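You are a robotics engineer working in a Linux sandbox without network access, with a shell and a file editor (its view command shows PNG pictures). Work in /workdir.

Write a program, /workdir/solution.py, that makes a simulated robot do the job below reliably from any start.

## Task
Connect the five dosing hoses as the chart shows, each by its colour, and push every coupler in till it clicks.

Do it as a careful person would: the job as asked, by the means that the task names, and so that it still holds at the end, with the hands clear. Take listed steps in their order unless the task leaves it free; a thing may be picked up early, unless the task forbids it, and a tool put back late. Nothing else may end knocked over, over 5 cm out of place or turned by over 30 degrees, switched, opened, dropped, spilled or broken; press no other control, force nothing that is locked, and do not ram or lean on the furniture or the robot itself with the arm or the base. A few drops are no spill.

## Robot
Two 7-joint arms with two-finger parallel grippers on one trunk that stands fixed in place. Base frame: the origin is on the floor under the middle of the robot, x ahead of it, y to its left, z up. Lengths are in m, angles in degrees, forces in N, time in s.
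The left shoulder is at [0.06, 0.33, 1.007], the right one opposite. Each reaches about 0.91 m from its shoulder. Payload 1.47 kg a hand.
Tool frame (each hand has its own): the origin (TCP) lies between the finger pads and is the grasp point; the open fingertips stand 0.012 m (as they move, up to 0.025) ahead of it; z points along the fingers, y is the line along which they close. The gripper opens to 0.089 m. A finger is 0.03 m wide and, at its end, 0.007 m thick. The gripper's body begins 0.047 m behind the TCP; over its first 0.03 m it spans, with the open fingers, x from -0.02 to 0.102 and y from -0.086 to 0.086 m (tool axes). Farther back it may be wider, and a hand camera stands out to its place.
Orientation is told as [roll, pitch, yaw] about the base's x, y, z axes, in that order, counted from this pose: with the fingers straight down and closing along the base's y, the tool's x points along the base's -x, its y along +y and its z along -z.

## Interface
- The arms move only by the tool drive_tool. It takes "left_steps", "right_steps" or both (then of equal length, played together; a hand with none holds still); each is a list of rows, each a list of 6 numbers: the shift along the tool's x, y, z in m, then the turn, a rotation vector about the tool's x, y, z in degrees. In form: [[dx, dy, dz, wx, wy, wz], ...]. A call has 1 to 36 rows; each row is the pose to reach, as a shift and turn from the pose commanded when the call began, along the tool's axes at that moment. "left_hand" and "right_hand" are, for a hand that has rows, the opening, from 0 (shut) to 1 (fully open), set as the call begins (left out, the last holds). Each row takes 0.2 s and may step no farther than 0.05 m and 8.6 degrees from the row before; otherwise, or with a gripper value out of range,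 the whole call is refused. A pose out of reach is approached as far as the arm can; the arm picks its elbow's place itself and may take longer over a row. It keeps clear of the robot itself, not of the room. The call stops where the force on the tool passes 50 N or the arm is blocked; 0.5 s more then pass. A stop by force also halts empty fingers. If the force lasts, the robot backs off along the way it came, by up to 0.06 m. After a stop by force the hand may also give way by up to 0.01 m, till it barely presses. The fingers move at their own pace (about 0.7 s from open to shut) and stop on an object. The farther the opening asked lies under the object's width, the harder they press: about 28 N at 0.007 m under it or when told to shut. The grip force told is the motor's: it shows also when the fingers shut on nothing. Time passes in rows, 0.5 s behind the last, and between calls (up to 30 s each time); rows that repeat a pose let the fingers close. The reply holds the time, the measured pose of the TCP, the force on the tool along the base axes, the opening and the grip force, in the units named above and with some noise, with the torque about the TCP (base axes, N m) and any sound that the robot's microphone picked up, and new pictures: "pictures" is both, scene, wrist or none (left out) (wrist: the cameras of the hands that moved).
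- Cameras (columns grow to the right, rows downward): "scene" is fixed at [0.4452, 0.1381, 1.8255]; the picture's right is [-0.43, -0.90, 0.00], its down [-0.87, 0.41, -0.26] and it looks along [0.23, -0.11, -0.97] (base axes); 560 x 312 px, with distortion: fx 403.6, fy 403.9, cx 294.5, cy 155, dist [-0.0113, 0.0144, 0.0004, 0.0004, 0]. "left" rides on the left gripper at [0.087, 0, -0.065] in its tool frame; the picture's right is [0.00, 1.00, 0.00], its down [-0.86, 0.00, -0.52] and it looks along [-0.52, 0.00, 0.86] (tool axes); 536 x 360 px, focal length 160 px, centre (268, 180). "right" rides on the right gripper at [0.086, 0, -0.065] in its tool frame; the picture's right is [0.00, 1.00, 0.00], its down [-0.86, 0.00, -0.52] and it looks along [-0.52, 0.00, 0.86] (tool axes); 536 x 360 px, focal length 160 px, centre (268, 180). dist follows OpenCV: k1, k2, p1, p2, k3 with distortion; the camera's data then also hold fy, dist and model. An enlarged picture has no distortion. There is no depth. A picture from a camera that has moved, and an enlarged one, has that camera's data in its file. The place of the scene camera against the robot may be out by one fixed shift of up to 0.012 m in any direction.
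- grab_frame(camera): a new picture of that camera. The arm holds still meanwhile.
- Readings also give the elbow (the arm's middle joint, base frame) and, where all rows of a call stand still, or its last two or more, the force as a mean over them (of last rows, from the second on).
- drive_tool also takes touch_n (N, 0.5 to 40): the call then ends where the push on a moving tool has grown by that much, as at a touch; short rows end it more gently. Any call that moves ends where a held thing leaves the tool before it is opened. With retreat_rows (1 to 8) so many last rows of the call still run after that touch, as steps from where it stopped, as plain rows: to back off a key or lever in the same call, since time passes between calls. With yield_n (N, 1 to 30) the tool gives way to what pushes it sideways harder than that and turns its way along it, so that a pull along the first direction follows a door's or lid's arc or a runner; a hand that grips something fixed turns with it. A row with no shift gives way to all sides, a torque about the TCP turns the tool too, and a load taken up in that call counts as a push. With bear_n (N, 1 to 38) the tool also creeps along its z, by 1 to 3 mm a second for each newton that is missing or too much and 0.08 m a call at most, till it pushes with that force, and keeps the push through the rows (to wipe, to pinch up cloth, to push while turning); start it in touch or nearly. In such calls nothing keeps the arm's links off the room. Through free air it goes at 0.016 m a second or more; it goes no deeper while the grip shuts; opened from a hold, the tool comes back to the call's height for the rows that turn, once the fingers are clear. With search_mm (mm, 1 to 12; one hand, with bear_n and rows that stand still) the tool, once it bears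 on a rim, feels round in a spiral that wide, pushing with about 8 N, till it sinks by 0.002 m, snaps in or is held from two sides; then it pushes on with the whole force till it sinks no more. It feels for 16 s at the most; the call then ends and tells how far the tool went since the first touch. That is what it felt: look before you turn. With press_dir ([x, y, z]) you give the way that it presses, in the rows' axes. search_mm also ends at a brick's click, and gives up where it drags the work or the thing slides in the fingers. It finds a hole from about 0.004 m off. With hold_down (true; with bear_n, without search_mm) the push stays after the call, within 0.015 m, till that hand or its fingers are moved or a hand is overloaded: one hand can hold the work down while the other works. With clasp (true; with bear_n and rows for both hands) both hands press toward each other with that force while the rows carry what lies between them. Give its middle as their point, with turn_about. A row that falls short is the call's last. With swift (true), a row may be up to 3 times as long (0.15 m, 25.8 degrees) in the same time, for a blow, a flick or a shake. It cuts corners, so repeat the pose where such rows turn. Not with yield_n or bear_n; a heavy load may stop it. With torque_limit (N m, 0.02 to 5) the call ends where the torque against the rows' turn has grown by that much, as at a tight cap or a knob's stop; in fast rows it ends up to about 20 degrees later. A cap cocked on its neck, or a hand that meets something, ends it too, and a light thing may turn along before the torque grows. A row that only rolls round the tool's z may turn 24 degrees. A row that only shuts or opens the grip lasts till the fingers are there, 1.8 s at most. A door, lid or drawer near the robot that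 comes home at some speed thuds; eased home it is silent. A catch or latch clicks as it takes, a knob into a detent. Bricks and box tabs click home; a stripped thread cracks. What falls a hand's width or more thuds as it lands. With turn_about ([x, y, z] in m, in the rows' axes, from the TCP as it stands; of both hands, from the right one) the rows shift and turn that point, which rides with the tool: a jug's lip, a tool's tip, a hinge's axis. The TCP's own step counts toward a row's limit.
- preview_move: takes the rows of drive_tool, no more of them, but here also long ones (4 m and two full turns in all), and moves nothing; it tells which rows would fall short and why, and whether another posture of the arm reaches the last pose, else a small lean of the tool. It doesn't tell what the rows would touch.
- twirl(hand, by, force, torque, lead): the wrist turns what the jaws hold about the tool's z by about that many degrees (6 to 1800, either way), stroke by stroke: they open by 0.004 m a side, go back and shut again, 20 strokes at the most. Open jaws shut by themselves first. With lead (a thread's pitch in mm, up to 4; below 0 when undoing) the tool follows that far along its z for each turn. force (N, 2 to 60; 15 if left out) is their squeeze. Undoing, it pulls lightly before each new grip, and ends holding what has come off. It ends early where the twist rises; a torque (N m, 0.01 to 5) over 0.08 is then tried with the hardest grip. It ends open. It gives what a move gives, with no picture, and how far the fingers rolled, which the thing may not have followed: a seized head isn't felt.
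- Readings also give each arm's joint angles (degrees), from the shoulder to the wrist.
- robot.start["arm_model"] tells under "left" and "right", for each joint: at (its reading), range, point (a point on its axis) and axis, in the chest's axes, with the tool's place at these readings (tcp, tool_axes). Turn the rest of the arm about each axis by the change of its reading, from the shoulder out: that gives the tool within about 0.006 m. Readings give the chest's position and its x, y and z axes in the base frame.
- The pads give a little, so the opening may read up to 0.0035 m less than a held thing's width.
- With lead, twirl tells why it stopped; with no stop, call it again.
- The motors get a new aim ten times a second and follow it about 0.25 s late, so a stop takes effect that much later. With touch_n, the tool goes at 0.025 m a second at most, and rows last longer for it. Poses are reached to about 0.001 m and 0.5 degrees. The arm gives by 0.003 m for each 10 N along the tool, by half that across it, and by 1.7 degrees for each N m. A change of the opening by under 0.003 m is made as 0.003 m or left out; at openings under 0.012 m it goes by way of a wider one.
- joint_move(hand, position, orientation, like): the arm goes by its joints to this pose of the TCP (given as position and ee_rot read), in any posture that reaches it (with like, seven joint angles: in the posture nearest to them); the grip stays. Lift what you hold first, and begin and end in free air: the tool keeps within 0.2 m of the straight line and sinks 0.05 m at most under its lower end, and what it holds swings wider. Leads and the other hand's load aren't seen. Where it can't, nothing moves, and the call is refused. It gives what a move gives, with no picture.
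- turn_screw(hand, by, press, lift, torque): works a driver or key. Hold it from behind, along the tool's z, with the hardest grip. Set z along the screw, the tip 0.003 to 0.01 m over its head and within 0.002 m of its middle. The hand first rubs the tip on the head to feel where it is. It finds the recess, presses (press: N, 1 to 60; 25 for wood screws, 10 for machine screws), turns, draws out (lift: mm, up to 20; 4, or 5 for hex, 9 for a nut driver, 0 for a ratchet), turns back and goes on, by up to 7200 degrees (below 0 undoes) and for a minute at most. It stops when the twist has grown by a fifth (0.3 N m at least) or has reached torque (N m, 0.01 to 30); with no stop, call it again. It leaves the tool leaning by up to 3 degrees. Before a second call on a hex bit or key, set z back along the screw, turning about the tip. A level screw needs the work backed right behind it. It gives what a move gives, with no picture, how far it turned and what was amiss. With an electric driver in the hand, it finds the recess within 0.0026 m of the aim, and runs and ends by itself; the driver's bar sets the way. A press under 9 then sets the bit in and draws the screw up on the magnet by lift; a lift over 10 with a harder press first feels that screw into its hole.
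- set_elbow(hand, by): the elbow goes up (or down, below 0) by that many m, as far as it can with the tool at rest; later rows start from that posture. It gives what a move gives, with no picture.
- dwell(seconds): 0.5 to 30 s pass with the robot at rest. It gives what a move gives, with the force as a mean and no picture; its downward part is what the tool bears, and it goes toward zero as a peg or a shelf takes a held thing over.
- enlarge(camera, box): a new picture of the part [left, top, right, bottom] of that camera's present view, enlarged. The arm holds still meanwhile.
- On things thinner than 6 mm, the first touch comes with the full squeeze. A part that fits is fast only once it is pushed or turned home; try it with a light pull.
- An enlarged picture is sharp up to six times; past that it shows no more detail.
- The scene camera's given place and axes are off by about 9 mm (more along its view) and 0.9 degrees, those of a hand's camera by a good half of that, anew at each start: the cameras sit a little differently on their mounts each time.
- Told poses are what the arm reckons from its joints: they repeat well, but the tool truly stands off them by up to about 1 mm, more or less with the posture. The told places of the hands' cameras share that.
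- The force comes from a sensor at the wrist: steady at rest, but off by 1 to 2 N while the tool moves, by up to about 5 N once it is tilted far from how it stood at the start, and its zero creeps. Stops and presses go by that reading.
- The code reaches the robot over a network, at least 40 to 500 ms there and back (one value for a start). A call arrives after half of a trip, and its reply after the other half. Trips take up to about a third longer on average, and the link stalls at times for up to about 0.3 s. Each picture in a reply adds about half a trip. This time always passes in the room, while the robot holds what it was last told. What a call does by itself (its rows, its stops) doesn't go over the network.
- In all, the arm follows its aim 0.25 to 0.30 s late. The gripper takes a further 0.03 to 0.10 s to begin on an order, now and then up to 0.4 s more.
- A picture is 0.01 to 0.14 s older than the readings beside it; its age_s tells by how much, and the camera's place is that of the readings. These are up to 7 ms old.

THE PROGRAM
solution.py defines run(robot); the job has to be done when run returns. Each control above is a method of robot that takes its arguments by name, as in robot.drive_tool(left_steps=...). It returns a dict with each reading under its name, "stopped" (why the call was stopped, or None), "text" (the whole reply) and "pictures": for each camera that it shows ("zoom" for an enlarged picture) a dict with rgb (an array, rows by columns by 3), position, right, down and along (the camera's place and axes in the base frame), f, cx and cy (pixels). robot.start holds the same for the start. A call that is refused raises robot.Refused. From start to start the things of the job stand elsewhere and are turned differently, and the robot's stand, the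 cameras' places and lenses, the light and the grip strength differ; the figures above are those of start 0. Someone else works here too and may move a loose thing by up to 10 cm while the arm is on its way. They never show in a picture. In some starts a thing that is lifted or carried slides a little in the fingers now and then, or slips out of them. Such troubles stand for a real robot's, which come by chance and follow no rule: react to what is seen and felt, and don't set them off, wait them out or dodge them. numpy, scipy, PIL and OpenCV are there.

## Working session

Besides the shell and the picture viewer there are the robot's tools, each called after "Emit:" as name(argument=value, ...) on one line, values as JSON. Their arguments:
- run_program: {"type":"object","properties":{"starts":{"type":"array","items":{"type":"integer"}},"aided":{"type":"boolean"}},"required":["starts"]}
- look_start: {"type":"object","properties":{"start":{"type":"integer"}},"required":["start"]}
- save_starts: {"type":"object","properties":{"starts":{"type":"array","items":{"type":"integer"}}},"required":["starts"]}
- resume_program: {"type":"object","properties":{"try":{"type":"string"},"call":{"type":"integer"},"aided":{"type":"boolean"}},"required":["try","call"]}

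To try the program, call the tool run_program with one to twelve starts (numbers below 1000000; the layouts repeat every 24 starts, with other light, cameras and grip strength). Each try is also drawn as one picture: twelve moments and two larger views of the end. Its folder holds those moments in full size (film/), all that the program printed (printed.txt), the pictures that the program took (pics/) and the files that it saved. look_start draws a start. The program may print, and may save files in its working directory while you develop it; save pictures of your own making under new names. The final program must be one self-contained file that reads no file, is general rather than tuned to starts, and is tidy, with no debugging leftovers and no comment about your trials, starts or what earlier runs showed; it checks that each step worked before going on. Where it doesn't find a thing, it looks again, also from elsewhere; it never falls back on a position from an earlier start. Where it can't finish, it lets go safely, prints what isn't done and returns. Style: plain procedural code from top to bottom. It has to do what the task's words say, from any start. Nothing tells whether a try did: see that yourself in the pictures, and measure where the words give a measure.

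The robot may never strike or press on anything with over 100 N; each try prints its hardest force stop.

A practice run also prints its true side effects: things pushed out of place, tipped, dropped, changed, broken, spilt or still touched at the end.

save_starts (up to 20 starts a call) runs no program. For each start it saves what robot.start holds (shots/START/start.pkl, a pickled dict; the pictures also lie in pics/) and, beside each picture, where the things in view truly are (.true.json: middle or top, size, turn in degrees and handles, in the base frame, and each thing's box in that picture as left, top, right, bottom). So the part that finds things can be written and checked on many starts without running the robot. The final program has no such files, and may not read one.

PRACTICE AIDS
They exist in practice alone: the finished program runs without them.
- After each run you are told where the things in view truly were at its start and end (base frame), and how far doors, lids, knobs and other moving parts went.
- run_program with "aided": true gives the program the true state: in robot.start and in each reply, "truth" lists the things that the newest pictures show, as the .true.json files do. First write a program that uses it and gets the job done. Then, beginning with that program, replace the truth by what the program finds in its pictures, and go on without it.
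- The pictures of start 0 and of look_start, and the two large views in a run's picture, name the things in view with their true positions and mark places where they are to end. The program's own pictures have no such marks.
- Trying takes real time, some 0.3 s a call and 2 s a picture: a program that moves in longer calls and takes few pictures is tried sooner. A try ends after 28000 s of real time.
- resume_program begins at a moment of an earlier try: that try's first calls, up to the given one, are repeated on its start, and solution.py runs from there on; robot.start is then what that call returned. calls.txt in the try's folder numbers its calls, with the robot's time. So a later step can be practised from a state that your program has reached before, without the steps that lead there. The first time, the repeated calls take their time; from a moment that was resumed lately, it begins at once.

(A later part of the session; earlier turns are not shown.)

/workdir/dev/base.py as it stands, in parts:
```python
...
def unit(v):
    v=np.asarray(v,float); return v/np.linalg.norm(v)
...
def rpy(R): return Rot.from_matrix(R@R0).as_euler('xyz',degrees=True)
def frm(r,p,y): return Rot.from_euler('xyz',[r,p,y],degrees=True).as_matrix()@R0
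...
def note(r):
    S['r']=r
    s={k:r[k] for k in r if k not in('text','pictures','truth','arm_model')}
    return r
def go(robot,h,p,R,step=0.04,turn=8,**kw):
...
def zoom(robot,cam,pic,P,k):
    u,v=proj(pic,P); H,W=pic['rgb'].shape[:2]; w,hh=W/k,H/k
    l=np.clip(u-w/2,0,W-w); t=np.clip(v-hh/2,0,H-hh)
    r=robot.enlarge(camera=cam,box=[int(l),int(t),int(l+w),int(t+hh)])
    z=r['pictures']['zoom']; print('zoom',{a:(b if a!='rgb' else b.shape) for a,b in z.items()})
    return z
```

Emit:
run_program(starts=[0], aided=true)

```text
start 0: the program ran to its end; ended at 28 s after 14 calls; force stops 0; side effects: none; picture: runs/003_start0/film.png
truly, at the start (base frame, m): blue dosing hose middle [0.605, 0.061, 0.744]; blue coupler middle [0.601, 0.324, 0.748], turned -29.0 degrees; blue coupler middle [0.609, -0.202, 0.748], turned -26.0 degrees; green dosing hose middle [0.652, -0.264, 0.744]; green coupler middle [0.662, -0.116, 0.748], turned -31.0 degrees; green coupler middle [0.641, -0.411, 0.748], turned -16.0 degrees; red dosing hose middle [0.587, -0.198, 0.744]; red coupler middle [0.578, 0.015, 0.748], turned 6.0 degrees; red coupler middle [0.596, -0.411, 0.748], turned 2.0 degrees; yellow dosing hose middle [0.644, 0.201, 0.744]; yellow coupler middle [0.627, 0.433, 0.748], turned 17.0 degrees; yellow coupler middle [0.662, -0.031, 0.748], turned 34.0 degrees; purple dosing hose middle [0.571, 0.265, 0.744]; purple coupler middle [0.578, 0.438, 0.748], turned -19.0 degrees; purple coupler middle [0.565, 0.092, 0.748], turned -18.0 degrees; rinse aid jerrycan middle [0.769, 0.259, 0.823], turned -88.0 degrees
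truly, at the end (base frame, m): blue dosing hose middle [0.605, 0.061, 0.744]; blue coupler middle [0.601, 0.324, 0.748], turned -29.0 degrees; blue coupler middle [0.609, -0.202, 0.748], turned -26.0 degrees; green dosing hose middle [0.652, -0.264, 0.744]; green coupler middle [0.662, -0.116, 0.748], turned -31.0 degrees; green coupler middle [0.641, -0.411, 0.748], turned -16.0 degrees; red dosing hose middle [0.587, -0.198, 0.744]; red coupler middle [0.578, 0.015, 0.748], turned 6.0 degrees; red coupler middle [0.596, -0.411, 0.748], turned 2.0 degrees; yellow dosing hose middle [0.644, 0.201, 0.744]; yellow coupler middle [0.627, 0.433, 0.748], turned 17.0 degrees; yellow coupler middle [0.662, -0.031, 0.748], turned 34.0 degrees; purple dosing hose middle [0.571, 0.265, 0.744]; purple coupler middle [0.578, 0.438, 0.748], turned -19.0 degrees; purple coupler middle [0.565, 0.092, 0.748], turned -18.0 degrees; rinse aid jerrycan middle [0.769, 0.259, 0.823], turned -88.0 degrees
ray([-3.6e-03,  1.0e+00,  1.0e-04]), 'down': array([0.7557, 0.0026, 0.6549]), 'along': array([ 0.6549,  0.0024, -0.7557]), 'f': 959.0, 'cx': -89.0, 'cy': 810.0, 'age_s': 0.042, 'rgb': (360, 536, 3)}
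zoom {'position': array([0.5839, 0.3309, 1.069 ]), 'right': array([-3.6e-03,  1.0e+00,  1.0e-04]), 'down': array([0.7557, 0.0026, 0.6549]), 'along': array([ 0.6549,  0.0024, -0.7557]), 'f': 319.7, 'cx': 272.0, 'cy': 192.0, 'age_s': 0.04, 'rgb': (360, 536, 3)}
left go [0.6  0.42 0.8 ] got [0.6011 0.4189 0.799 ] ang 0.3 None F [-0.6, 0.0, 0.0] gap 0.0889 [-35.9, 30.8, 29.1, 109.1, -20.4, 44.9, -175.8] t 7.4
zoom {'position': array([0.5147, 0.4191, 0.8632]), 'right': array([ 9.0e-04,  1.0e+00, -2.5e-03]), 'down': array([8.520e-01, 6.000e-04, 5.236e-01]), 'along': array([ 0.5236, -0.0026, -0.852 ]), 'f': 639.4, 'cx': 176.0, 'cy': 212.0, 'age_s': 0.018, 'rgb': (360, 536, 3)}
left go [0.58 0.33 0.95] got [0.5804 0.3295 0.9506] ang 0.2 None F [-0.1, 0.4, 0.5] gap 0.0889 [-34.7, 12.7, 37.7, 107.0, -8.8, 62.9, -173.7] t 10.7
left go [0.68 0.12 0.95] got [0.6805 0.1202 0.9491] ang 0.2 None F [-0.6, 0.3, 0.0] gap 0.0889 [-1.1, 44.4, 34.9, 62.2, -23.9, 80.1, -150.2] t 13.3
zoom {'position': array([0.5942, 0.1209, 1.0138]), 'right': array([-0.0016,  1.    , -0.0012]), 'down': array([0.8569, 0.002 , 0.5156]), 'along': array([ 5.156e-01, -2.000e-04, -8.569e-01]), 'f': 319.7, 'cx': 390.0, 'cy': 178.0, 'age_s': 0.047, 'rgb': (360, 536, 3)}
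right go [ 0.68 -0.3   0.92] got [ 0.6804 -0.3002  0.9205] ang 0.0 None F [0.2, 0.0, 0.4] gap 0.0889 [-1.4, 32.0, 5.6, 80.9, -3.3, 67.3, -175.4] t 18.4
zoom {'position': array([ 0.5935, -0.2994,  0.9856]), 'right': array([-1.5e-03,  1.0e+00, -8.0e-04]), 'down': array([0.8554, 0.0018, 0.518 ]), 'along': array([ 5.180e-01,  1.000e-04, -8.554e-01]), 'f': 319.7, 'cx': 270.0, 'cy': 160.0, 'age_s': 0.037, 'rgb': (360, 536, 3)}
left go [0.5  0.25 1.  ] got [0.5    0.2499 1.0006] ang 0.2 None F [0.1, 0.4, 0.3] gap 0.0889 [-30.3, -6.9, 38.8, 117.2, 4.8, 68.3, -173.5] t 22.4
right go [ 0.68 -0.15  0.95] got [ 0.6804 -0.1508  0.95  ] ang 0.1 None F [1.6, -1.0, 0.4] gap 0.0889 [29.4, 16.7, -16.7, 115.8, -54.2, 7.4, -113.2] t 25.0
zoom {'position': array([ 0.5729, -0.1493,  0.9352]), 'right': array([-3.2e-03,  1.0e+00, -8.0e-04]), 'down': array([0.2381, 0.0015, 0.9713]), 'along': array([ 0.9713,  0.003 , -0.2381]), 'f': 319.7, 'cx': 226.0, 'cy': 90.0, 'age_s': 0.015, 'rgb': (360, 536, 3)}
dict_keys(['stopped', 'text', 'taken', 'truth', 'pictures']) taken
```

```bash
cd /workdir; ls -R runs/003_start0; cat runs/003_start0/calls.txt | cut -c1-200; head -c 6000 runs/003_start0/printed.txt | tail -c 3500; grep -o "'name': '[^']*'" runs/003_start0/printed.txt | sort | uniq -c
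cat > dev/mont.py <<'EOF'
import sys,cv2,numpy as np,glob,os
def mont(files,out,cols=3,scale=1.0):
    ims=[]
    for f in files:
        im=cv2.imread(f); 
        im=cv2.resize(im,(int(536*scale),int(536*scale*im.shape[0]/im.shape[1])),interpolation=cv2.INTER_CUBIC)
        H=int(360*scale)
        if im.shape[0]>H: im=cv2.resize(im,(int(im.shape[1]*H/im.shape[0]),H))
        c=np.zeros((H,int(536*scale),3),np.uint8); c[:im.shape[0],:im.shape[1]]=im
        cv2.putText(c,os.path.basename(f)[:-4],(4,14),0,0.5,(0,0,0),3);cv2.putText(c,os.path.basename(f)[:-4],(4,14),0,0.5,(0,255,255),1)
        ims.append(c)
    while len(ims)%cols: ims.append(np.zeros_like(ims[0]))
    cv2.imwrite(out,np.vstack([np.hstack(ims[i:i+cols]) for i in range(0,len(ims),cols)]))
if __name__=='__main__':
    mont(sys.argv[4:],sys.argv[1],int(sys.argv[2]),float(sys.argv[3]))
EOF
python3 dev/mont.py v/m.png 3 1 $(ls runs/003_start0/pics/*.png | grep -v 000_ | grep -v scene)
```

```text
runs/003_start0:
calls.txt
film
film.png
pics
printed.txt
solution.py

runs/003_start0/film:
00_0s.png
01_7s.png
02_7s.png
03_13s.png
04_13s.png
05_18s.png
06_18s.png
07_25s.png
08_25s.png
09_27s.png
10_27s.png
11_28s.png

runs/003_start0/pics:
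000_left.json
000_left.png
000_right.json
000_right.png
000_scene.json
000_scene.png
001_left.json
001_left.png
002_zoom.json
002_zoom.png
003_zoom.json
003_zoom.png
004_left.json
004_left.png
006_zoom.json
006_zoom.png
008_left.json
008_left.png
008_scene.json
008_scene.png
009_zoom.json
009_zoom.png
010_right.json
010_right.png
010_scene.json
010_scene.png
011_zoom.json
011_zoom.png
013_right.json
013_right.png
013_scene.json
013_scene.png
014_zoom.json
014_zoom.png
015_scene.json
015_scene.png
1 2.8 s drive_tool
2 3.6 s enlarge
3 4.4 s enlarge
4 7.4 s drive_tool
5 8.2 s enlarge
6 10.7 s drive_tool
7 13.3 s drive_tool
8 14.4 s enlarge
9 18.4 s drive_tool
10 19.6 s enlarge
11 22.4 s drive_tool
12 25.0 s drive_tool
13 26.1 s enlarge
14 27.1 s grab_frame
'tilt': 0, 'foot_top_z': [0.74, 0.907]}]
left go [0.68 0.33 1.02] got [0.6797 0.3312 1.0204] ang 0.3 None F [-0.4, 0.6, 0.4] gap 0.0889 [-14.9, 21.6, 18.7, 83.9, -7.8, 66.0, -175.4] t 2.8
clock: 2.8
left_position: [0.6797, 0.3312, 1.0204]
left_ee_rot: [0.0, -9.7, 0.1]
left_ft_force: [-0.4, 0.6, 0.4]
left_moment: [-0.09, -0.04, -0.03]
left_finger_gap: 0.0889
left_grasp_force: 0.0
left_joint angles: [-14.9, 21.6, 18.7, 83.9, -7.8, 66.0, -175.4]
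left_elbow: [0.2132, 0.3529, 1.261]
right_position: [0.3562, -0.1633, 1.1227]
right_ee_rot: [0.0, 0.0, 0.0]
right_ft_force: [0.0, -0.3, 0.1]
right_moment: [0.05, -0.01, 0.0]
right_finger_gap: 0.0889
right_grasp_force: 0.0
right_joint angles: [65.0, -29.3, -25.3, 115.5, -12.1, 91.3, -137.6]
right_elbow: [0.037, -0.4321, 1.2858]
left joints allow a turn about the tool's z of: [0.0, -360.0]
chest position: [-0.0, -0.0001, 1.0071]
chest axes: [[1.0, 0.0, 0.0], [0.0, 1.0, 0.0], [0.0, 0.0, 1.0]]
[{'name': 'blue dosing hose', 'centre': [0.605, 0.061, 0.744], 'corners': [[0.608, -0.179, 0.748], [0.601, 0.301, 0.748], [0.601, 0.301, 0.748], [0.608, -0.179, 0.748]], 'top_z': 0.748}, {'name': 'blue coupler', 'centre': [0.601, 0.324, 0.748], 'size': [0.016, 0.018, 0.054], 'yaw': -29.0, 'tilt': 90, 'foot_top_z': [0.74, 0.756]}, {'name': 'blue coupler', 'centre': [0.609, -0.202, 0.748], 'size': [0.016, 0.018, 0.054], 'yaw': -26.0, 'tilt': 90, 'foot_top_z': [0.74, 0.756]}, {'name': 'green dosing hose', 'centre': [0.652, -0.264, 0.744], 'corners': [[0.661, -0.139, 0.748], [0.661, -0.139, 0.748], [0.642, -0.388, 0.748], [0.642, -0.388, 0.748]], 'top_z': 0.748}, {'name': 'green coupler', 'centre': [0.662, -0.116, 0.748], 'size': [0.016, 0.018, 0.054], 'yaw': -31.0, 'tilt': 90, 'foot_top_z': [0.74, 0.756]}, {'name': 'green coupler', 'centre': [0.641, -0.411, 0.748], 'size': [0.016, 0.018, 0.054], 'yaw': -16.0, 'tilt': 90, 'foot_top_z': [0.74, 0.756]}, {'name': 'red dosing hose', 'centre': [0.587, -0.198, 0.744], 'corners': [[0.595, -0.388, 0.748], [0.579, -0.008, 0.748], [0.579, -0.008, 0.748], [0.595, -0.388, 0.748]], 'top_z': 0.748}, {'name': 'red coupler', 'centre': [0.578, 0.015, 0.748], 'size': [0.016, 0.018, 0.054], 'yaw': 6.0, 'tilt': 90, 'foot_top_z': [0.74, 0.756]}, {'name': 'red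 coupler', 'centre': [0.596, -0.411, 0.748], 'size': [0.016, 0.018, 0.054], 'yaw': 2.0, 'tilt': 90, 'foot_top_z': [0.74, 0.756]}, {'name': 'yellow dosing hose', 'centre': [0.644, 0.201, 0.744], 'corners': [[0.66, -0.008, 0.748], [0.629, 0.41, 0.748], [0.629, 0.41, 0.748], [0.66, -0.008, 0.748]], 'top_z': 0.748}, {'name': 'yellow coupler', 'centre': [0.627, 0.433, 0.748], 'size': [0.016, 0.018, 0.054], 'yaw': 17.0, 'tilt': 90, 'foot_top_z': [0.74, 0.756]}, {'name': 'yellow coupler', 'centre': [0.662, -0.031, 0.748], 'size': [0.016, 0.018, 0.054], 'yaw': 34.0, 'tilt': 90, 'foot_top_z': [0.74, 0.756]}, {'name': 'purple dosing hose', 'centre': [0.571, 0.265, 0.744], 'corners': [[0.565, 0.115, 0.748], [0.577, 0.415, 0.748], [0.577, 0.415, 0.748], [0.565, 0.115, 0.748]], 'top_z': 0.748}, {'name': 'purple coupler', 'centre': [0.578, 0.438, 0.748], 'size': [0.016, 0.018, 0.054], 'yaw': -19.0, 'tilt': 90, 'foot_top_z': [0.74, 0.756]}, {'name': 'purple coupler', 'centre': [0.565, 0.092, 0.748], 'size': [0.016, 0.018, 0.054], 'yaw': -18.0, 'tilt': 90, 'foot_top_z': [0.74, 0.756]}, {'name': 'rinse aid jerrycan', 'centre': [0.769, 0.259, 0.823], 'size': [0.104, 0.15, 0.167], 'yaw': -88.0, 'tilt': 0, 'foot_top_z': [0.74, 0.907]}]
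zoom {'position':      4 'name': 'blue coupler'
      2 'name': 'blue dosing hose'
      4 'name': 'green coupler'
      2 'name': 'green dosing hose'
      4 'name': 'purple coupler'
      2 'name': 'purple dosing hose'
      4 'name': 'red coupler'
      2 'name': 'red dosing hose'
      2 'name': 'rinse aid jerrycan'
      4 'name': 'yellow coupler'
      2 'name': 'yellow dosing hose'
```

View /workdir/v/m.png

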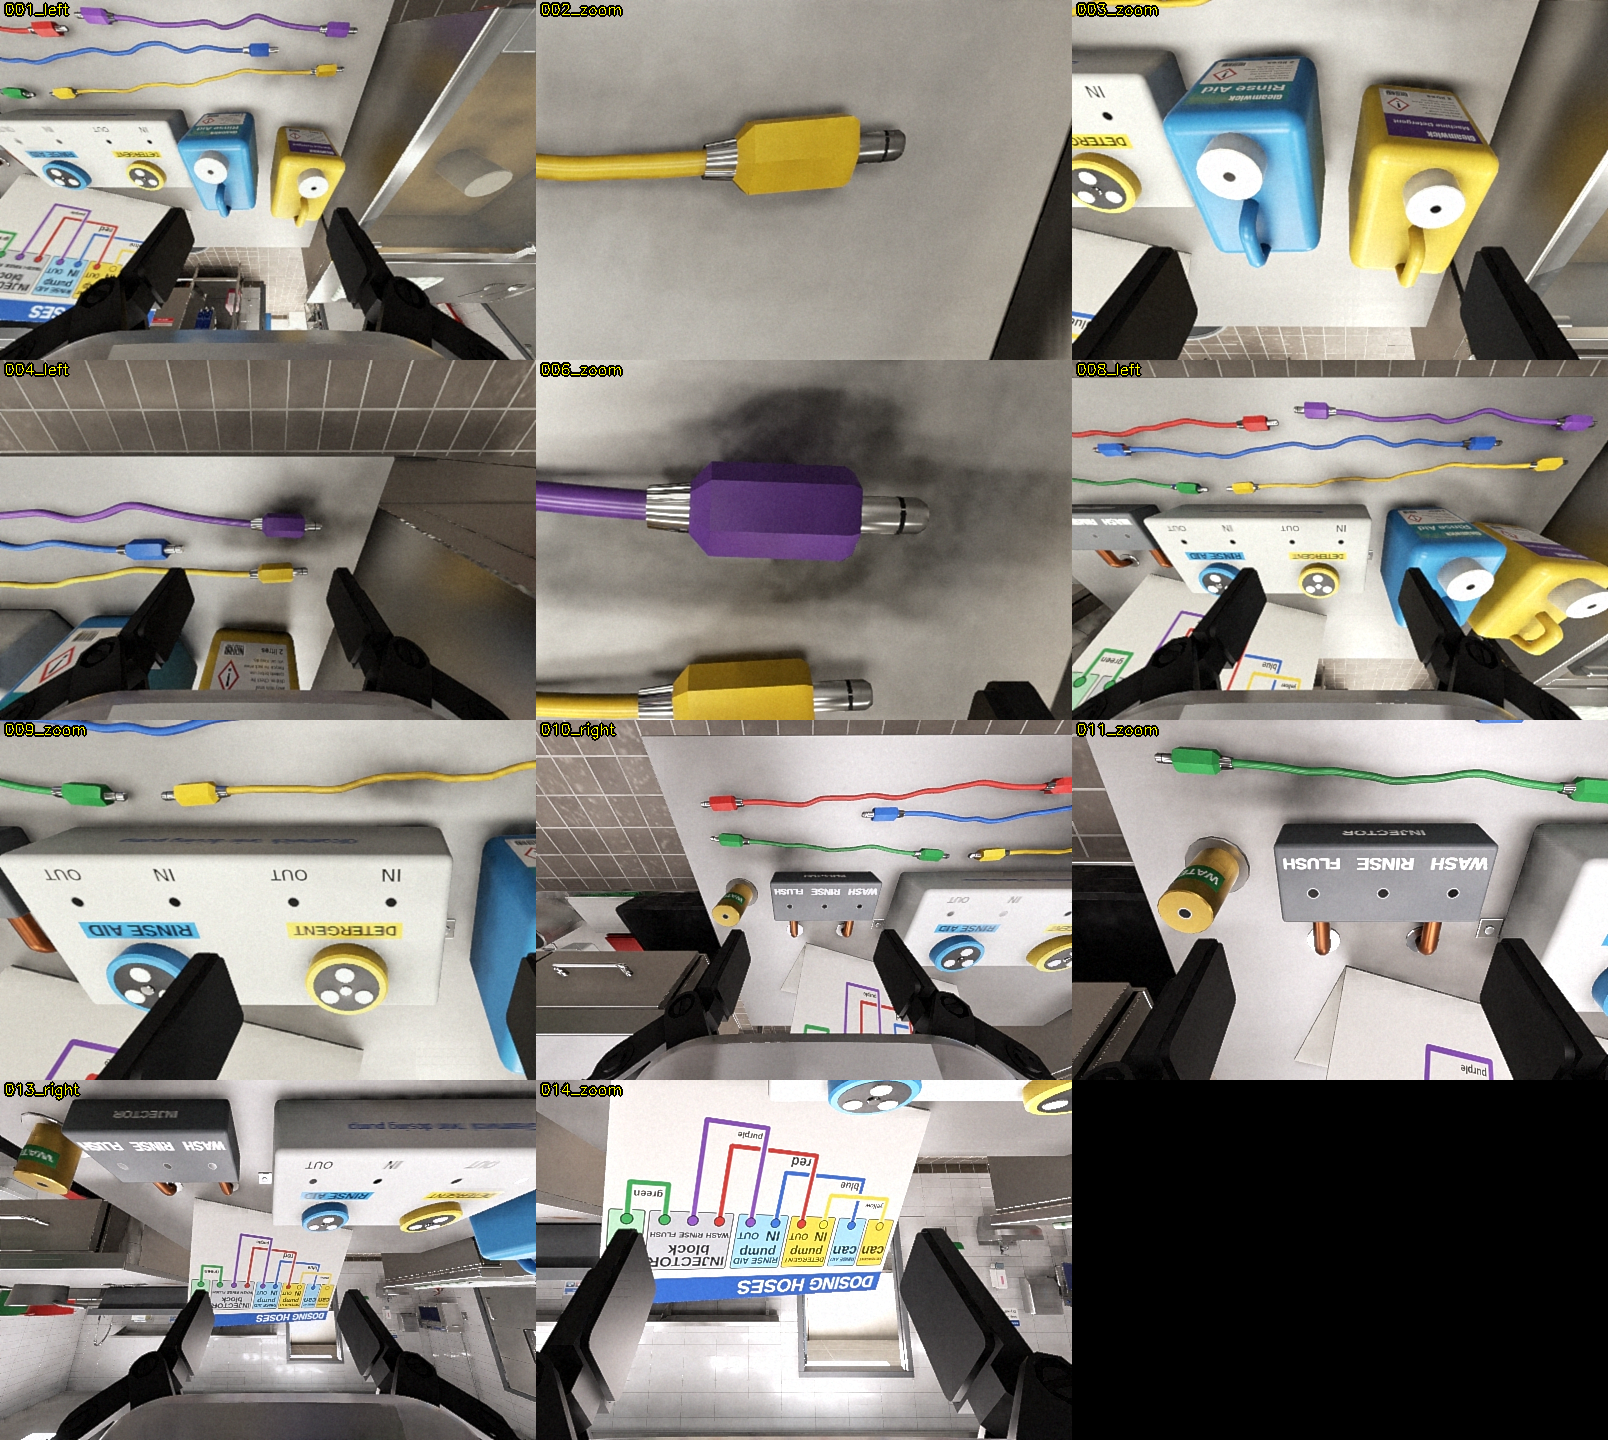

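View /workdir/runs/003_start0/film.png

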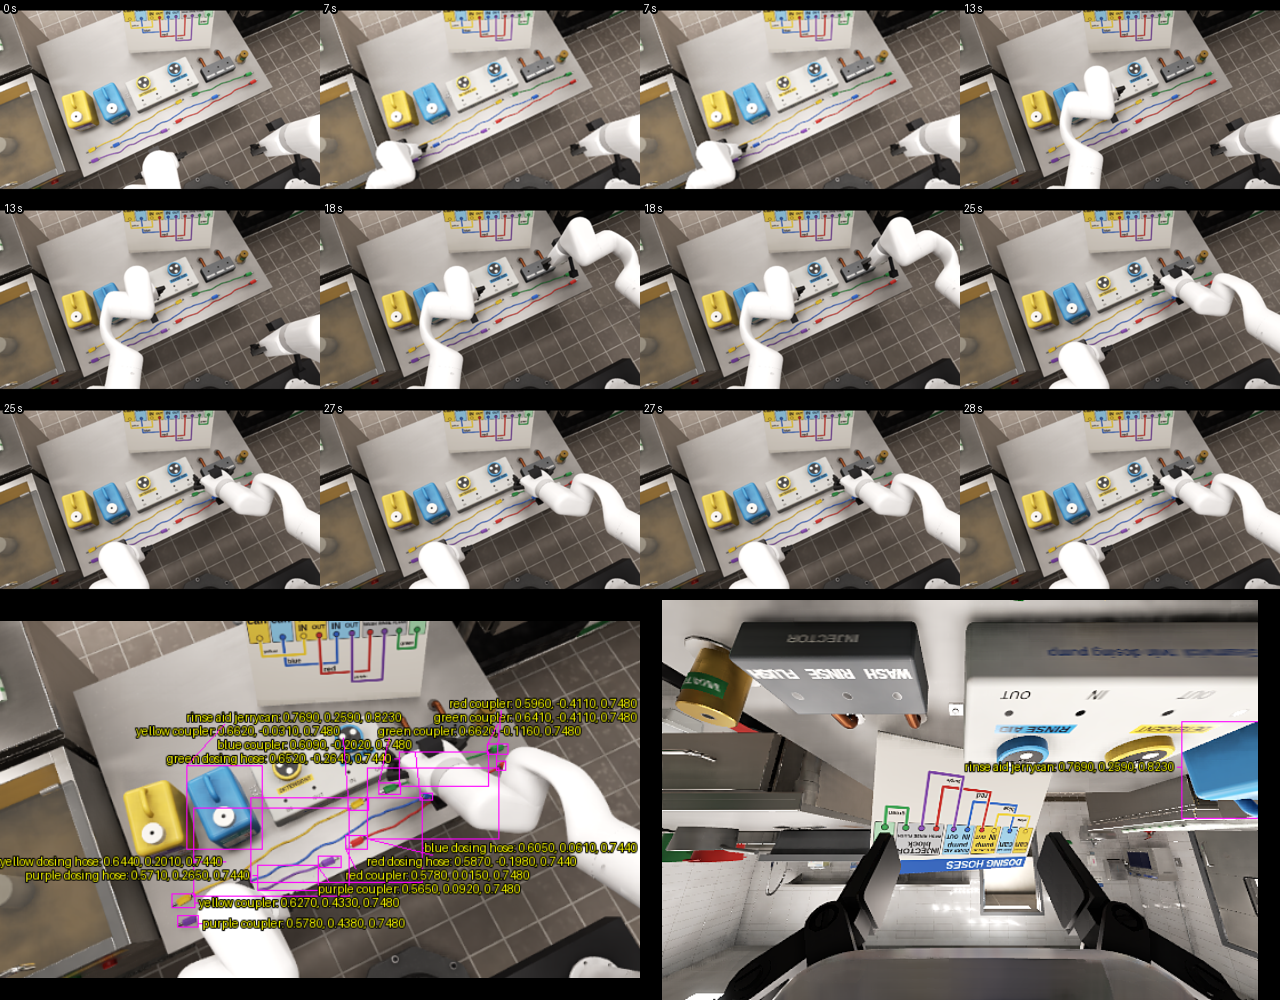

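```bash
cd /workdir; cat > dev/util.py <<'EOF'
import json,numpy as np,cv2
def load(path):
    d=json.load(open(path+'.json')); d={k:(np.array(v) if isinstance(v,list) else v) for k,v in d.items()}
    d['rgb']=cv2.imread(path+'.png')[:,:,::-1].copy(); return d
def ray(p,u,v):
    d=p['along']+p['right']*(u-p['cx'])/p['f']+p['down']*(v-p['cy'])/p.get('fy',p['f']); return d/np.linalg.norm(d)
def tri(obs):
    A=np.zeros((3,3));b=np.zeros(3)
    for p,u,v in obs:
        d=ray(p,u,v);M=np.eye(3)-np.outer(d,d);A+=M;b+=M@p['position']
    return np.linalg.solve(A,b)
def onz(p,u,v,z):
    d=ray(p,u,v); return p['position']+d*(z-p['position'][2])/d[2]
EOF
python3 -c "
import sys;sys.path.insert(0,'dev')
from util import *
np.set_printoptions(precision=4,suppress=True)
L=lambda n:load('runs/003_start0/pics/'+n)
a,z3,b,z9,c,z11,d,z2,z6=map(L,['001_left','003_zoom','008_left','009_zoom','010_right','011_zoom','013_right','002_zoom','006_zoom'])
print('blue can',tri([(z3,1229-1072,177),(b,1471-1072,587-360)]))
print('yel can',tri([(z3,1435-1072,209),(b,1592-1072,606-360)]))
print('det in',tri([(z3,1107-1072,117),(z9,392,903-720)]))
print('rin out',tri([(d,313,1181-1080),(z9,77,902-720)]))
print('rin in',tri([(d,378,1181-1080),(z9,175,902-720)]))
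print('det out',tri([(d,459,1182-1080),(z9,293,902-720)]))
print('wash',tri([(d,213,1166-1080),(z11,1453-1072,893-720)]))
print('rinse',tri([(d,168,1166-1080),(z11,1383-1072,893-720)]))
print('flush',tri([(d,123,1166-1080),(z11,1313-1072,893-720)]))
print('water',tri([(d,41,1184-1080),(z11,1185-1072,913-720)]))
for u,v in [(646,505),(692,506),(712,507),(862,514),(902,514),(930,514),(780,461),(780,559),(880,497),(880,534),(600,491),(600,517)]: print(onz(z6,u-536,v-360,0.748))
for u,v in [(0,855),(450,855),(95,1003),(438,1003)]: print('pump',onz(z9,u,v-720,0.812))
for u,v in [(1275,845),(1497,845),(1285,921),(1477,921)]: print('inj',onz(z11,u-1072,v-720,0.79))
"
```

```text
blue can [0.7185 0.2535 0.899 ]
yel can [0.747  0.3983 0.9   ]
det in [0.7194 0.1224 0.8126]
rin out [ 0.7148 -0.104   0.8176]
rin in [ 0.7162 -0.0354  0.8157]
det out [0.7166 0.0503 0.8158]
wash [ 0.7283 -0.2147  0.7833]
rinse [ 0.7289 -0.2678  0.7828]
flush [ 0.7294 -0.3212  0.7824]
water [ 0.7291 -0.4083  0.8078]
[0.5699 0.4056 0.748 ]
[0.5701 0.4148 0.748 ]
[0.5703 0.4188 0.748 ]
[0.5719 0.4488 0.748 ]
[0.5718 0.4568 0.748 ]
[0.5718 0.4624 0.748 ]
[0.5606 0.4318 0.748 ]
[0.5823 0.4329 0.748 ]
[0.5681 0.4519 0.748 ]
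[0.5764 0.453  0.748 ]
[0.5668 0.3968 0.748 ]
[0.5725 0.3963 0.748 ]
pump [ 0.682  -0.1454  0.812 ]
pump [0.6813 0.1617 0.812 ]
pump [ 0.8289 -0.1502  0.812 ]
pump [0.828  0.1651 0.812 ]
inj [ 0.6846 -0.3444  0.79  ]
inj [ 0.6843 -0.1955  0.79  ]
inj [ 0.7492 -0.3435  0.79  ]
inj [ 0.7489 -0.1947  0.79  ]
```

```bash
cd /workdir; cat > dev/kin.py <<'EOF'
import sys; sys.path.insert(0,'/workdir/dev')
from base import *
from scipy.optimize import least_squares
np.set_printoptions(precision=3,suppress=True,linewidth=200)
ST=pickle.load(open('/workdir/shots/0/start.pkl','rb')); AM=ST['arm_model']; CH=np.array([0,0,1.007])
def rod(a,t):
    K=np.array([[0,-a[2],a[1]],[a[2],0,-a[0]],[-a[1],a[0],0]]); return np.eye(3)+np.sin(t)*K+(1-np.cos(t))*K@K
def fk(h,q):
    m=AM[h]; R=np.eye(3); t=np.zeros(3); P=[];A=[]
    for a,p,q0,qi in zip(m['axis'],m['point'],m['at'],q):
        a=unit(a);p=np.array(p); P.append(R@p+t+CH);A.append(R@a)
        Ri=rod(a,np.radians(qi-q0)); t=t+R@(p-Ri@p); R=R@Ri
    return R@np.array(m['tcp'])+t+CH, R@np.array(m['tool_axes']).T, np.array(P), np.array(A)
def ik(h,p,R,q0,w=1e-4):
    lo,hi=np.array(AM[h]['range']).T
    def res(q):
        a,Ra,_,_=fk(h,q); return np.r_[a-p,0.2*Rot.from_matrix(Ra@R.T).as_rotvec(),w*np.radians(q-q0)]
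    s=least_squares(res,np.clip(q0,lo+1,hi-1),bounds=(lo,hi)); return s.x,np.linalg.norm(s.fun[:6])
if __name__=='__main__':
    print(fk('left',[-35.9, 30.8, 29.1, 109.1, -20.4, 44.9, -175.8])[:2])
    print(fk('left',[0,0,0,0,0,0,0]))
    print(fk('right',[0,0,0,0,0,0,0]))
    for h,p in [('left',[.65,-.03,.765]),('left',[.63,.45,.765]),('right',[.65,-.03,.765]),('right',[.63,-.45,.765])]:
        for yaw,j in [(90,90),(90,-90),(-90,90),(-90,-90)]:
            q,e=ik(h,np.array(p),frm(0,15,yaw),np.array([0,40,0,80,0,60,j]))
            print(h,p,yaw,q,round(e,4))
EOF
python3 dev/kin.py
```

```text
(array([0.601, 0.419, 0.799]), array([[-1.   ,  0.002,  0.006],
       [ 0.002,  1.   , -0.002],
       [-0.006, -0.002, -1.   ]]))
(array([-0.041,  0.33 ,  1.889]), array([[-1., -0.,  0.],
       [ 0., -1.,  0.],
       [ 0.,  0.,  1.]]), array([[ 0.06 ,  0.33 ,  1.007],
       [ 0.06 ,  0.33 ,  1.007],
       [ 0.06 ,  0.33 ,  1.3  ],
       [ 0.112,  0.33 ,  1.3  ],
       [ 0.035,  0.33 ,  1.643],
       [ 0.035,  0.33 ,  1.643],
       [-0.041,  0.33 ,  1.74 ]]), array([[ 0.,  0., -1.],
       [-0.,  1.,  0.],
       [ 0., -0., -1.],
       [ 0.,  1., -0.],
       [-0., -0., -1.],
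       [ 0.,  1., -0.],
       [-0., -0., -1.]]))
(array([-0.041, -0.33 ,  1.889]), array([[-1.,  0.,  0.],
       [-0., -1., -0.],
       [ 0., -0.,  1.]]), array([[ 0.06 , -0.33 ,  1.007],
       [ 0.06 , -0.33 ,  1.007],
       [ 0.06 , -0.33 ,  1.3  ],
       [ 0.112, -0.33 ,  1.3  ],
       [ 0.035, -0.33 ,  1.642],
       [ 0.035, -0.33 ,  1.642],
       [-0.041, -0.33 ,  1.739]]), array([[ 0.,  0.,  1.],
       [-0.,  1.,  0.],
       [ 0.,  0.,  1.],
       [-0.,  1.,  0.],
       [ 0.,  0.,  1.],
       [-0.,  1., -0.],
       [ 0., -0.,  1.]]))
left [0.65, -0.03, 0.765] 90 [ 16.329  90.577  98.058  26.574  90.097 -71.682 133.047] 0.0518
left [0.65, -0.03, 0.765] 90 [ 21.629  53.278   9.371  74.365   8.124  46.168 -68.485] 0.0
left [0.65, -0.03, 0.765] -90 [ 38.028  79.422 -12.191  22.89   -0.291  86.278 124.874] 0.0015
left [0.65, -0.03, 0.765] -90 [ 38.089  79.432 -12.501  22.894   0.012  86.276 124.813] 0.0015
left [0.63, 0.45, 0.765] 90 [ 30.188  51.392 -57.497 113.54   89.99   60.458 175.   ] 0.1052
left [0.63, 0.45, 0.765] 90 [ -21.017   39.702    5.525   95.419   14.146   50.237 -116.202] 0.0
left [0.63, 0.45, 0.765] -90 [  1.377  36.557 -10.359 103.002 -13.719  39.878  93.59 ] 0.0
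left [0.63, 0.45, 0.765] -90 [ 36.345  51.92  -51.579 101.62   33.793  44.797  63.29 ] 0.0
right [0.65, -0.03, 0.765] 90 [ 33.711  59.973  -4.752  58.382  -9.273  69.797 124.876] 0.0
right [0.65, -0.03, 0.765] 90 [ -10.837   71.509   69.623   88.516  -89.997   79.817 -175.   ] 0.0998
right [0.65, -0.03, 0.765] -90 [ -8.028  58.061  43.6    82.548 -29.991  47.165 -52.341] 0.0
right [0.65, -0.03, 0.765] -90 [ 15.817  48.053  10.07   83.678   9.332  43.345 -74.28 ] 0.0
right [0.63, -0.45, 0.765] 90 [  1.371  36.565 -10.357 102.985 -13.71   39.885  93.587] 0.0
right [0.63, -0.45, 0.765] 90 [   8.306   85.324  -75.304   34.535 -118.584  -79.454 -113.252] 0.0
right [0.63, -0.45, 0.765] -90 [-54.863  52.622  48.235  94.56  -28.019  53.48  -90.292] 0.0
right [0.63, -0.45, 0.765] -90 [ -21.023   39.709    5.532   95.405   14.145   50.238 -116.194] 0.0
```

```bash
cd /workdir; cat > dev/e2.py <<'EOF'
def camto(c,along,down):
    # tool pose that puts the hand camera at c
    along=unit(along); down=unit(np.array(down,float)-np.dot(down,along)*along); right=np.cross(down,along)
    Rc=np.column_stack([right,down,along])
    Ct=np.column_stack([[0,1,0],[-0.8556,0,-0.5177],[-0.5177,0,0.8556]])
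    R=Rc@Ct.T
    return np.array(c)-R@np.array([0.087,0,-0.065]),R
def run(robot):
    note(robot.start)
    r=go(robot,'left',[0.5,0.2,1.05],frm(0,0,90))
    p,R=camto([0.5,-0.2,1.13],[0,1,0],[0,0,1])
    print(p,rpy(R))
    r=go(robot,'right',[0.45,-0.2,1.1],frm(0,0,0))
    r=go(robot,'right',[0.45,-0.2,1.1],frm(0,0,90))
    r=go(robot,'right',p,R,pictures='wrist')
    pic=r['pictures']['right']
    for g in [1,0.45,0.34,0.18,0]:
        r=note(robot.drive_tool(left_steps=[[0]*6]*4,left_hand=g))
        print(r['left_finger_gap'],r['left_position'],r['left_ee_rot'])
        zoom(robot,'right',pic,[0.5,0.2,1.10],4)
        robot.grab_frame(camera='left')
    zoom(robot,'right',pic,[0.5,0.2,1.2],2)
    r=go(robot,'left',[0.5,0.2,1.05],frm(0,0,180),grip=0.18)
    zoom(robot,'right',pic,[0.5,0.2,1.10],4)
    zoom(robot,'right',pic,[0.5,0.2,1.2],2)
    zoom(robot,'right',pic,[0.5,0.2,1.05],6)
EOF
cat dev/base.py dev/e2.py > solution.py
```

```text
(no output)
```

Emit:
run_program(starts=[0])

```text
start 0: the program ran to its end; ended at 38 s after 24 calls; force stops 0; side effects: none; picture: runs/004_start0/film.png
truly, at the start (base frame, m): blue dosing hose middle [0.605, 0.061, 0.744]; blue coupler middle [0.601, 0.324, 0.748], turned -29.0 degrees; blue coupler middle [0.609, -0.202, 0.748], turned -26.0 degrees; green dosing hose middle [0.652, -0.264, 0.744]; green coupler middle [0.662, -0.116, 0.748], turned -31.0 degrees; green coupler middle [0.641, -0.411, 0.748], turned -16.0 degrees; red dosing hose middle [0.587, -0.198, 0.744]; red coupler middle [0.578, 0.015, 0.748], turned 6.0 degrees; red coupler middle [0.596, -0.411, 0.748], turned 2.0 degrees; yellow dosing hose middle [0.644, 0.201, 0.744]; yellow coupler middle [0.627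, 0.433, 0.748], turned 17.0 degrees; yellow coupler middle [0.662, -0.031, 0.748], turned 34.0 degrees; purple dosing hose middle [0.571, 0.265, 0.744]; purple coupler middle [0.578, 0.438, 0.748], turned -19.0 degrees; purple coupler middle [0.565, 0.092, 0.748], turned -18.0 degrees; rinse aid jerrycan middle [0.769, 0.259, 0.823], turned -88.0 degrees
truly, at the end (base frame, m): blue dosing hose middle [0.605, 0.061, 0.744]; blue coupler middle [0.601, 0.324, 0.748], turned -29.0 degrees; blue coupler middle [0.609, -0.202, 0.748], turned -26.0 degrees; green dosing hose middle [0.652, -0.264, 0.744]; green coupler middle [0.662, -0.116, 0.748], turned -31.0 degrees; green coupler middle [0.641, -0.411, 0.748], turned -16.0 degrees; red dosing hose middle [0.587, -0.198, 0.744]; red coupler middle [0.578, 0.015, 0.748], turned 6.0 degrees; red coupler middle [0.596, -0.411, 0.748], turned 2.0 degrees; yellow dosing hose middle [0.644, 0.201, 0.744]; yellow coupler middle [0.627, 0.433, 0.748], turned 17.0 degrees; yellow coupler middle [0.662, -0.031, 0.748], turned 34.0 degrees; purple dosing hose middle [0.571, 0.265, 0.744]; purple coupler middle [0.578, 0.438, 0.748], turned -19.0 degrees; purple coupler middle [0.565, 0.092, 0.748], turned -18.0 degrees; rinse aid jerrycan middle [0.769, 0.259, 0.823], turned -88.0 degrees
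: 639.4, 'cx': 208.0, 'cy': -360.0, 'age_s': 0.043, 'rgb': (360, 536, 3)}
0.04 [0.4998, 0.2005, 1.0498] [0.1, 0.2, 89.8]
zoom {'position': array([ 0.4336, -0.2824,  1.1646]), 'right': array([-0.98  ,  0.1991,  0.0053]), 'down': array([0.1697, 0.8206, 0.5457]), 'along': array([ 0.1043,  0.5357, -0.838 ]), 'f': 639.4, 'cx': 208.0, 'cy': -360.0, 'age_s': 0.034, 'rgb': (360, 536, 3)}
0.0299 [0.4998, 0.2005, 1.0498] [0.1, 0.2, 89.8]
zoom {'position': array([ 0.4336, -0.2824,  1.1646]), 'right': array([-0.98  ,  0.1991,  0.0053]), 'down': array([0.1697, 0.8207, 0.5457]), 'along': array([ 0.1043,  0.5357, -0.838 ]), 'f': 639.4, 'cx': 208.0, 'cy': -360.0, 'age_s': 0.045, 'rgb': (360, 536, 3)}
0.0161 [0.4998, 0.2005, 1.0498] [0.1, 0.2, 89.8]
zoom {'position': array([ 0.4336, -0.2824,  1.1646]), 'right': array([-0.98  ,  0.1991,  0.0053]), 'down': array([0.1697, 0.8206, 0.5457]), 'along': array([ 0.1043,  0.5357, -0.838 ]), 'f': 639.4, 'cx': 208.0, 'cy': -360.0, 'age_s': 0.033, 'rgb': (360, 536, 3)}
0.0 [0.4998, 0.2005, 1.0498] [0.1, 0.2, 89.8]
zoom {'position': array([ 0.4336, -0.2824,  1.1646]), 'right': array([-0.9799,  0.1991,  0.0053]), 'down': array([0.1697, 0.8206, 0.5457]), 'along': array([ 0.1043,  0.5357, -0.838 ]), 'f': 639.4, 'cx': 208.0, 'cy': -360.0, 'age_s': 0.034, 'rgb': (360, 536, 3)}
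zoom {'position': array([ 0.4336, -0.2824,  1.1646]), 'right': array([-0.98  ,  0.1991,  0.0053]), 'down': array([0.1697, 0.8206, 0.5458]), 'along': array([ 0.1043,  0.5357, -0.838 ]), 'f': 319.7, 'cx': 226.0, 'cy': 0.0, 'age_s': 0.017, 'rgb': (360, 536, 3)}
left go [0.5  0.2  1.05] got [0.4997 0.1996 1.05  ] ang 0.4 None F [0.0, 0.2, 0.5] gap 0.0161 [25.3, -4.0, -8.3, 107.7, -0.8, 76.4, 17.4] t 35.1
zoom {'position': array([ 0.4336, -0.2824,  1.1646]), 'right': array([-0.98  ,  0.1991,  0.0053]), 'down': array([0.1697, 0.8206, 0.5457]), 'along': array([ 0.1043,  0.5357, -0.838 ]), 'f': 639.4, 'cx': 208.0, 'cy': -360.0, 'age_s': 0.037, 'rgb': (360, 536, 3)}
zoom {'position': array([ 0.4336, -0.2824,  1.1646]), 'right': array([-0.98  ,  0.1991,  0.0053]), 'down': array([0.1697, 0.8207, 0.5457]), 'along': array([ 0.1043,  0.5356, -0.838 ]), 'f': 319.7, 'cx': 226.0, 'cy': 0.0, 'age_s': 0.038, 'rgb': (360, 536, 3)}
zoom {'position': array([ 0.4336, -0.2824,  1.1646]), 'right': array([-0.98  ,  0.1991,  0.0053]), 'down': array([0.1697, 0.8207, 0.5457]), 'along': array([ 0.1043,  0.5356, -0.838 ]), 'f': 951.9, 'cx': 190.6, 'cy': -712.0, 'age_s': 0.029, 'rgb': (360, 536, 3)}
```

```bash
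cd /workdir; grep -v ^zoom runs/004_start0/printed.txt | cut -c1-250;  python3 dev/mont.py v/m.png 4 0.8 $(ls runs/004_start0/pics/*.png | grep -v 000_ | grep -v scene)
```

```text
left go [0.5  0.2  1.05] got [0.4999 0.2006 1.0498] ang 0.2 None F [-0.3, 0.3, 0.1] gap 0.0889 [29.2, -4.1, -12.4, 107.7, -0.7, 76.3, -73.2] t 3.4
[ 0.5       -0.0993461  1.1707867] [ 3.81666562e-14 -5.88230225e+01  9.00000000e+01]
right go [ 0.45 -0.2   1.1 ] got [ 0.4501 -0.2002  1.0999] ang 0.1 None F [0.0, 0.1, 0.2] gap 0.0889 [63.8, -17.0, -38.1, 108.3, -10.4, 85.3, -152.2] t 5.3
right go [ 0.45 -0.2   1.1 ] got [ 0.4491 -0.2006  1.1009] ang 11.6 None F [0.0, -0.1, -0.1] gap 0.0889 [161.1, -93.9, -25.6, 98.7, -80.9, 154.0, -175.4] t 9.4
right go [ 0.5    -0.0993  1.1708] got [ 0.4511 -0.1961  1.1026] ang 57.9 None F [0.0, -0.1, 0.0] gap 0.0889 [163.7, -95.5, -22.7, 98.5, -83.2, 155.4, -175.2] t 11.5
0.0889 [0.4998, 0.2005, 1.0498] [0.1, 0.2, 89.8]
0.04 [0.4998, 0.2005, 1.0498] [0.1, 0.2, 89.8]
0.0299 [0.4998, 0.2005, 1.0498] [0.1, 0.2, 89.8]
0.0161 [0.4998, 0.2005, 1.0498] [0.1, 0.2, 89.8]
0.0 [0.4998, 0.2005, 1.0498] [0.1, 0.2, 89.8]
left go [0.5  0.2  1.05] got [0.4997 0.1996 1.05  ] ang 0.4 None F [0.0, 0.2, 0.5] gap 0.0161 [25.3, -4.0, -8.3, 107.7, -0.8, 76.4, 17.4] t 35.1
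```

View /workdir/v/m.png

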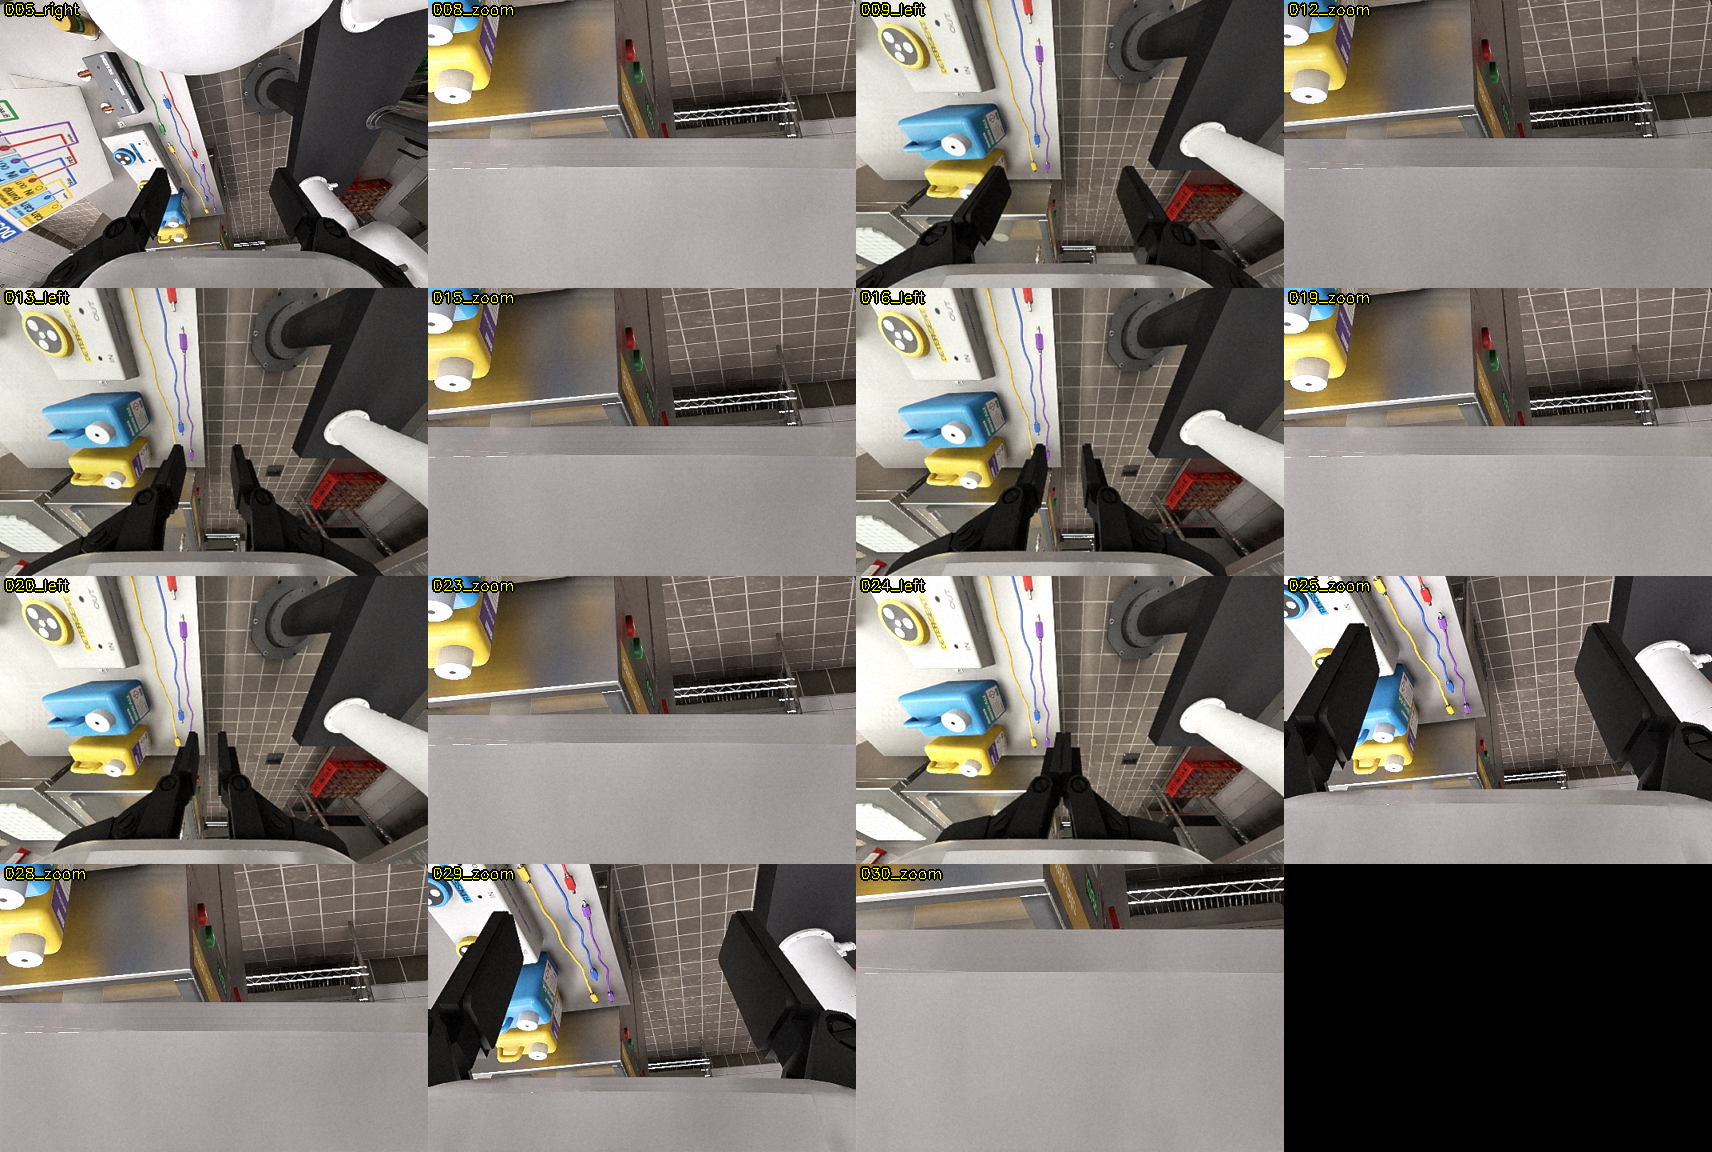

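```bash
cd /workdir; python3 - <<'EOF'
s=open('dev/e2.py').read()
s=s.replace("""    r=go(robot,'right',[0.45,-0.2,1.1],frm(0,0,0))
    r=go(robot,'right',[0.45,-0.2,1.1],frm(0,0,90))
""","""    r=go(robot,'right',[0.45,-0.25,1.1],frm(0,0,-100))
    r=go(robot,'right',[0.45,-0.25,1.1],frm(0,0,-200))
    r=go(robot,'right',[0.45,-0.25,1.1],frm(0,0,90))
""").replace("        robot.grab_frame(camera='left')\n","")
open('dev/e2.py','w').write(s)
EOF
cat dev/base.py dev/e2.py > solution.py
```

```text
(no output)
```

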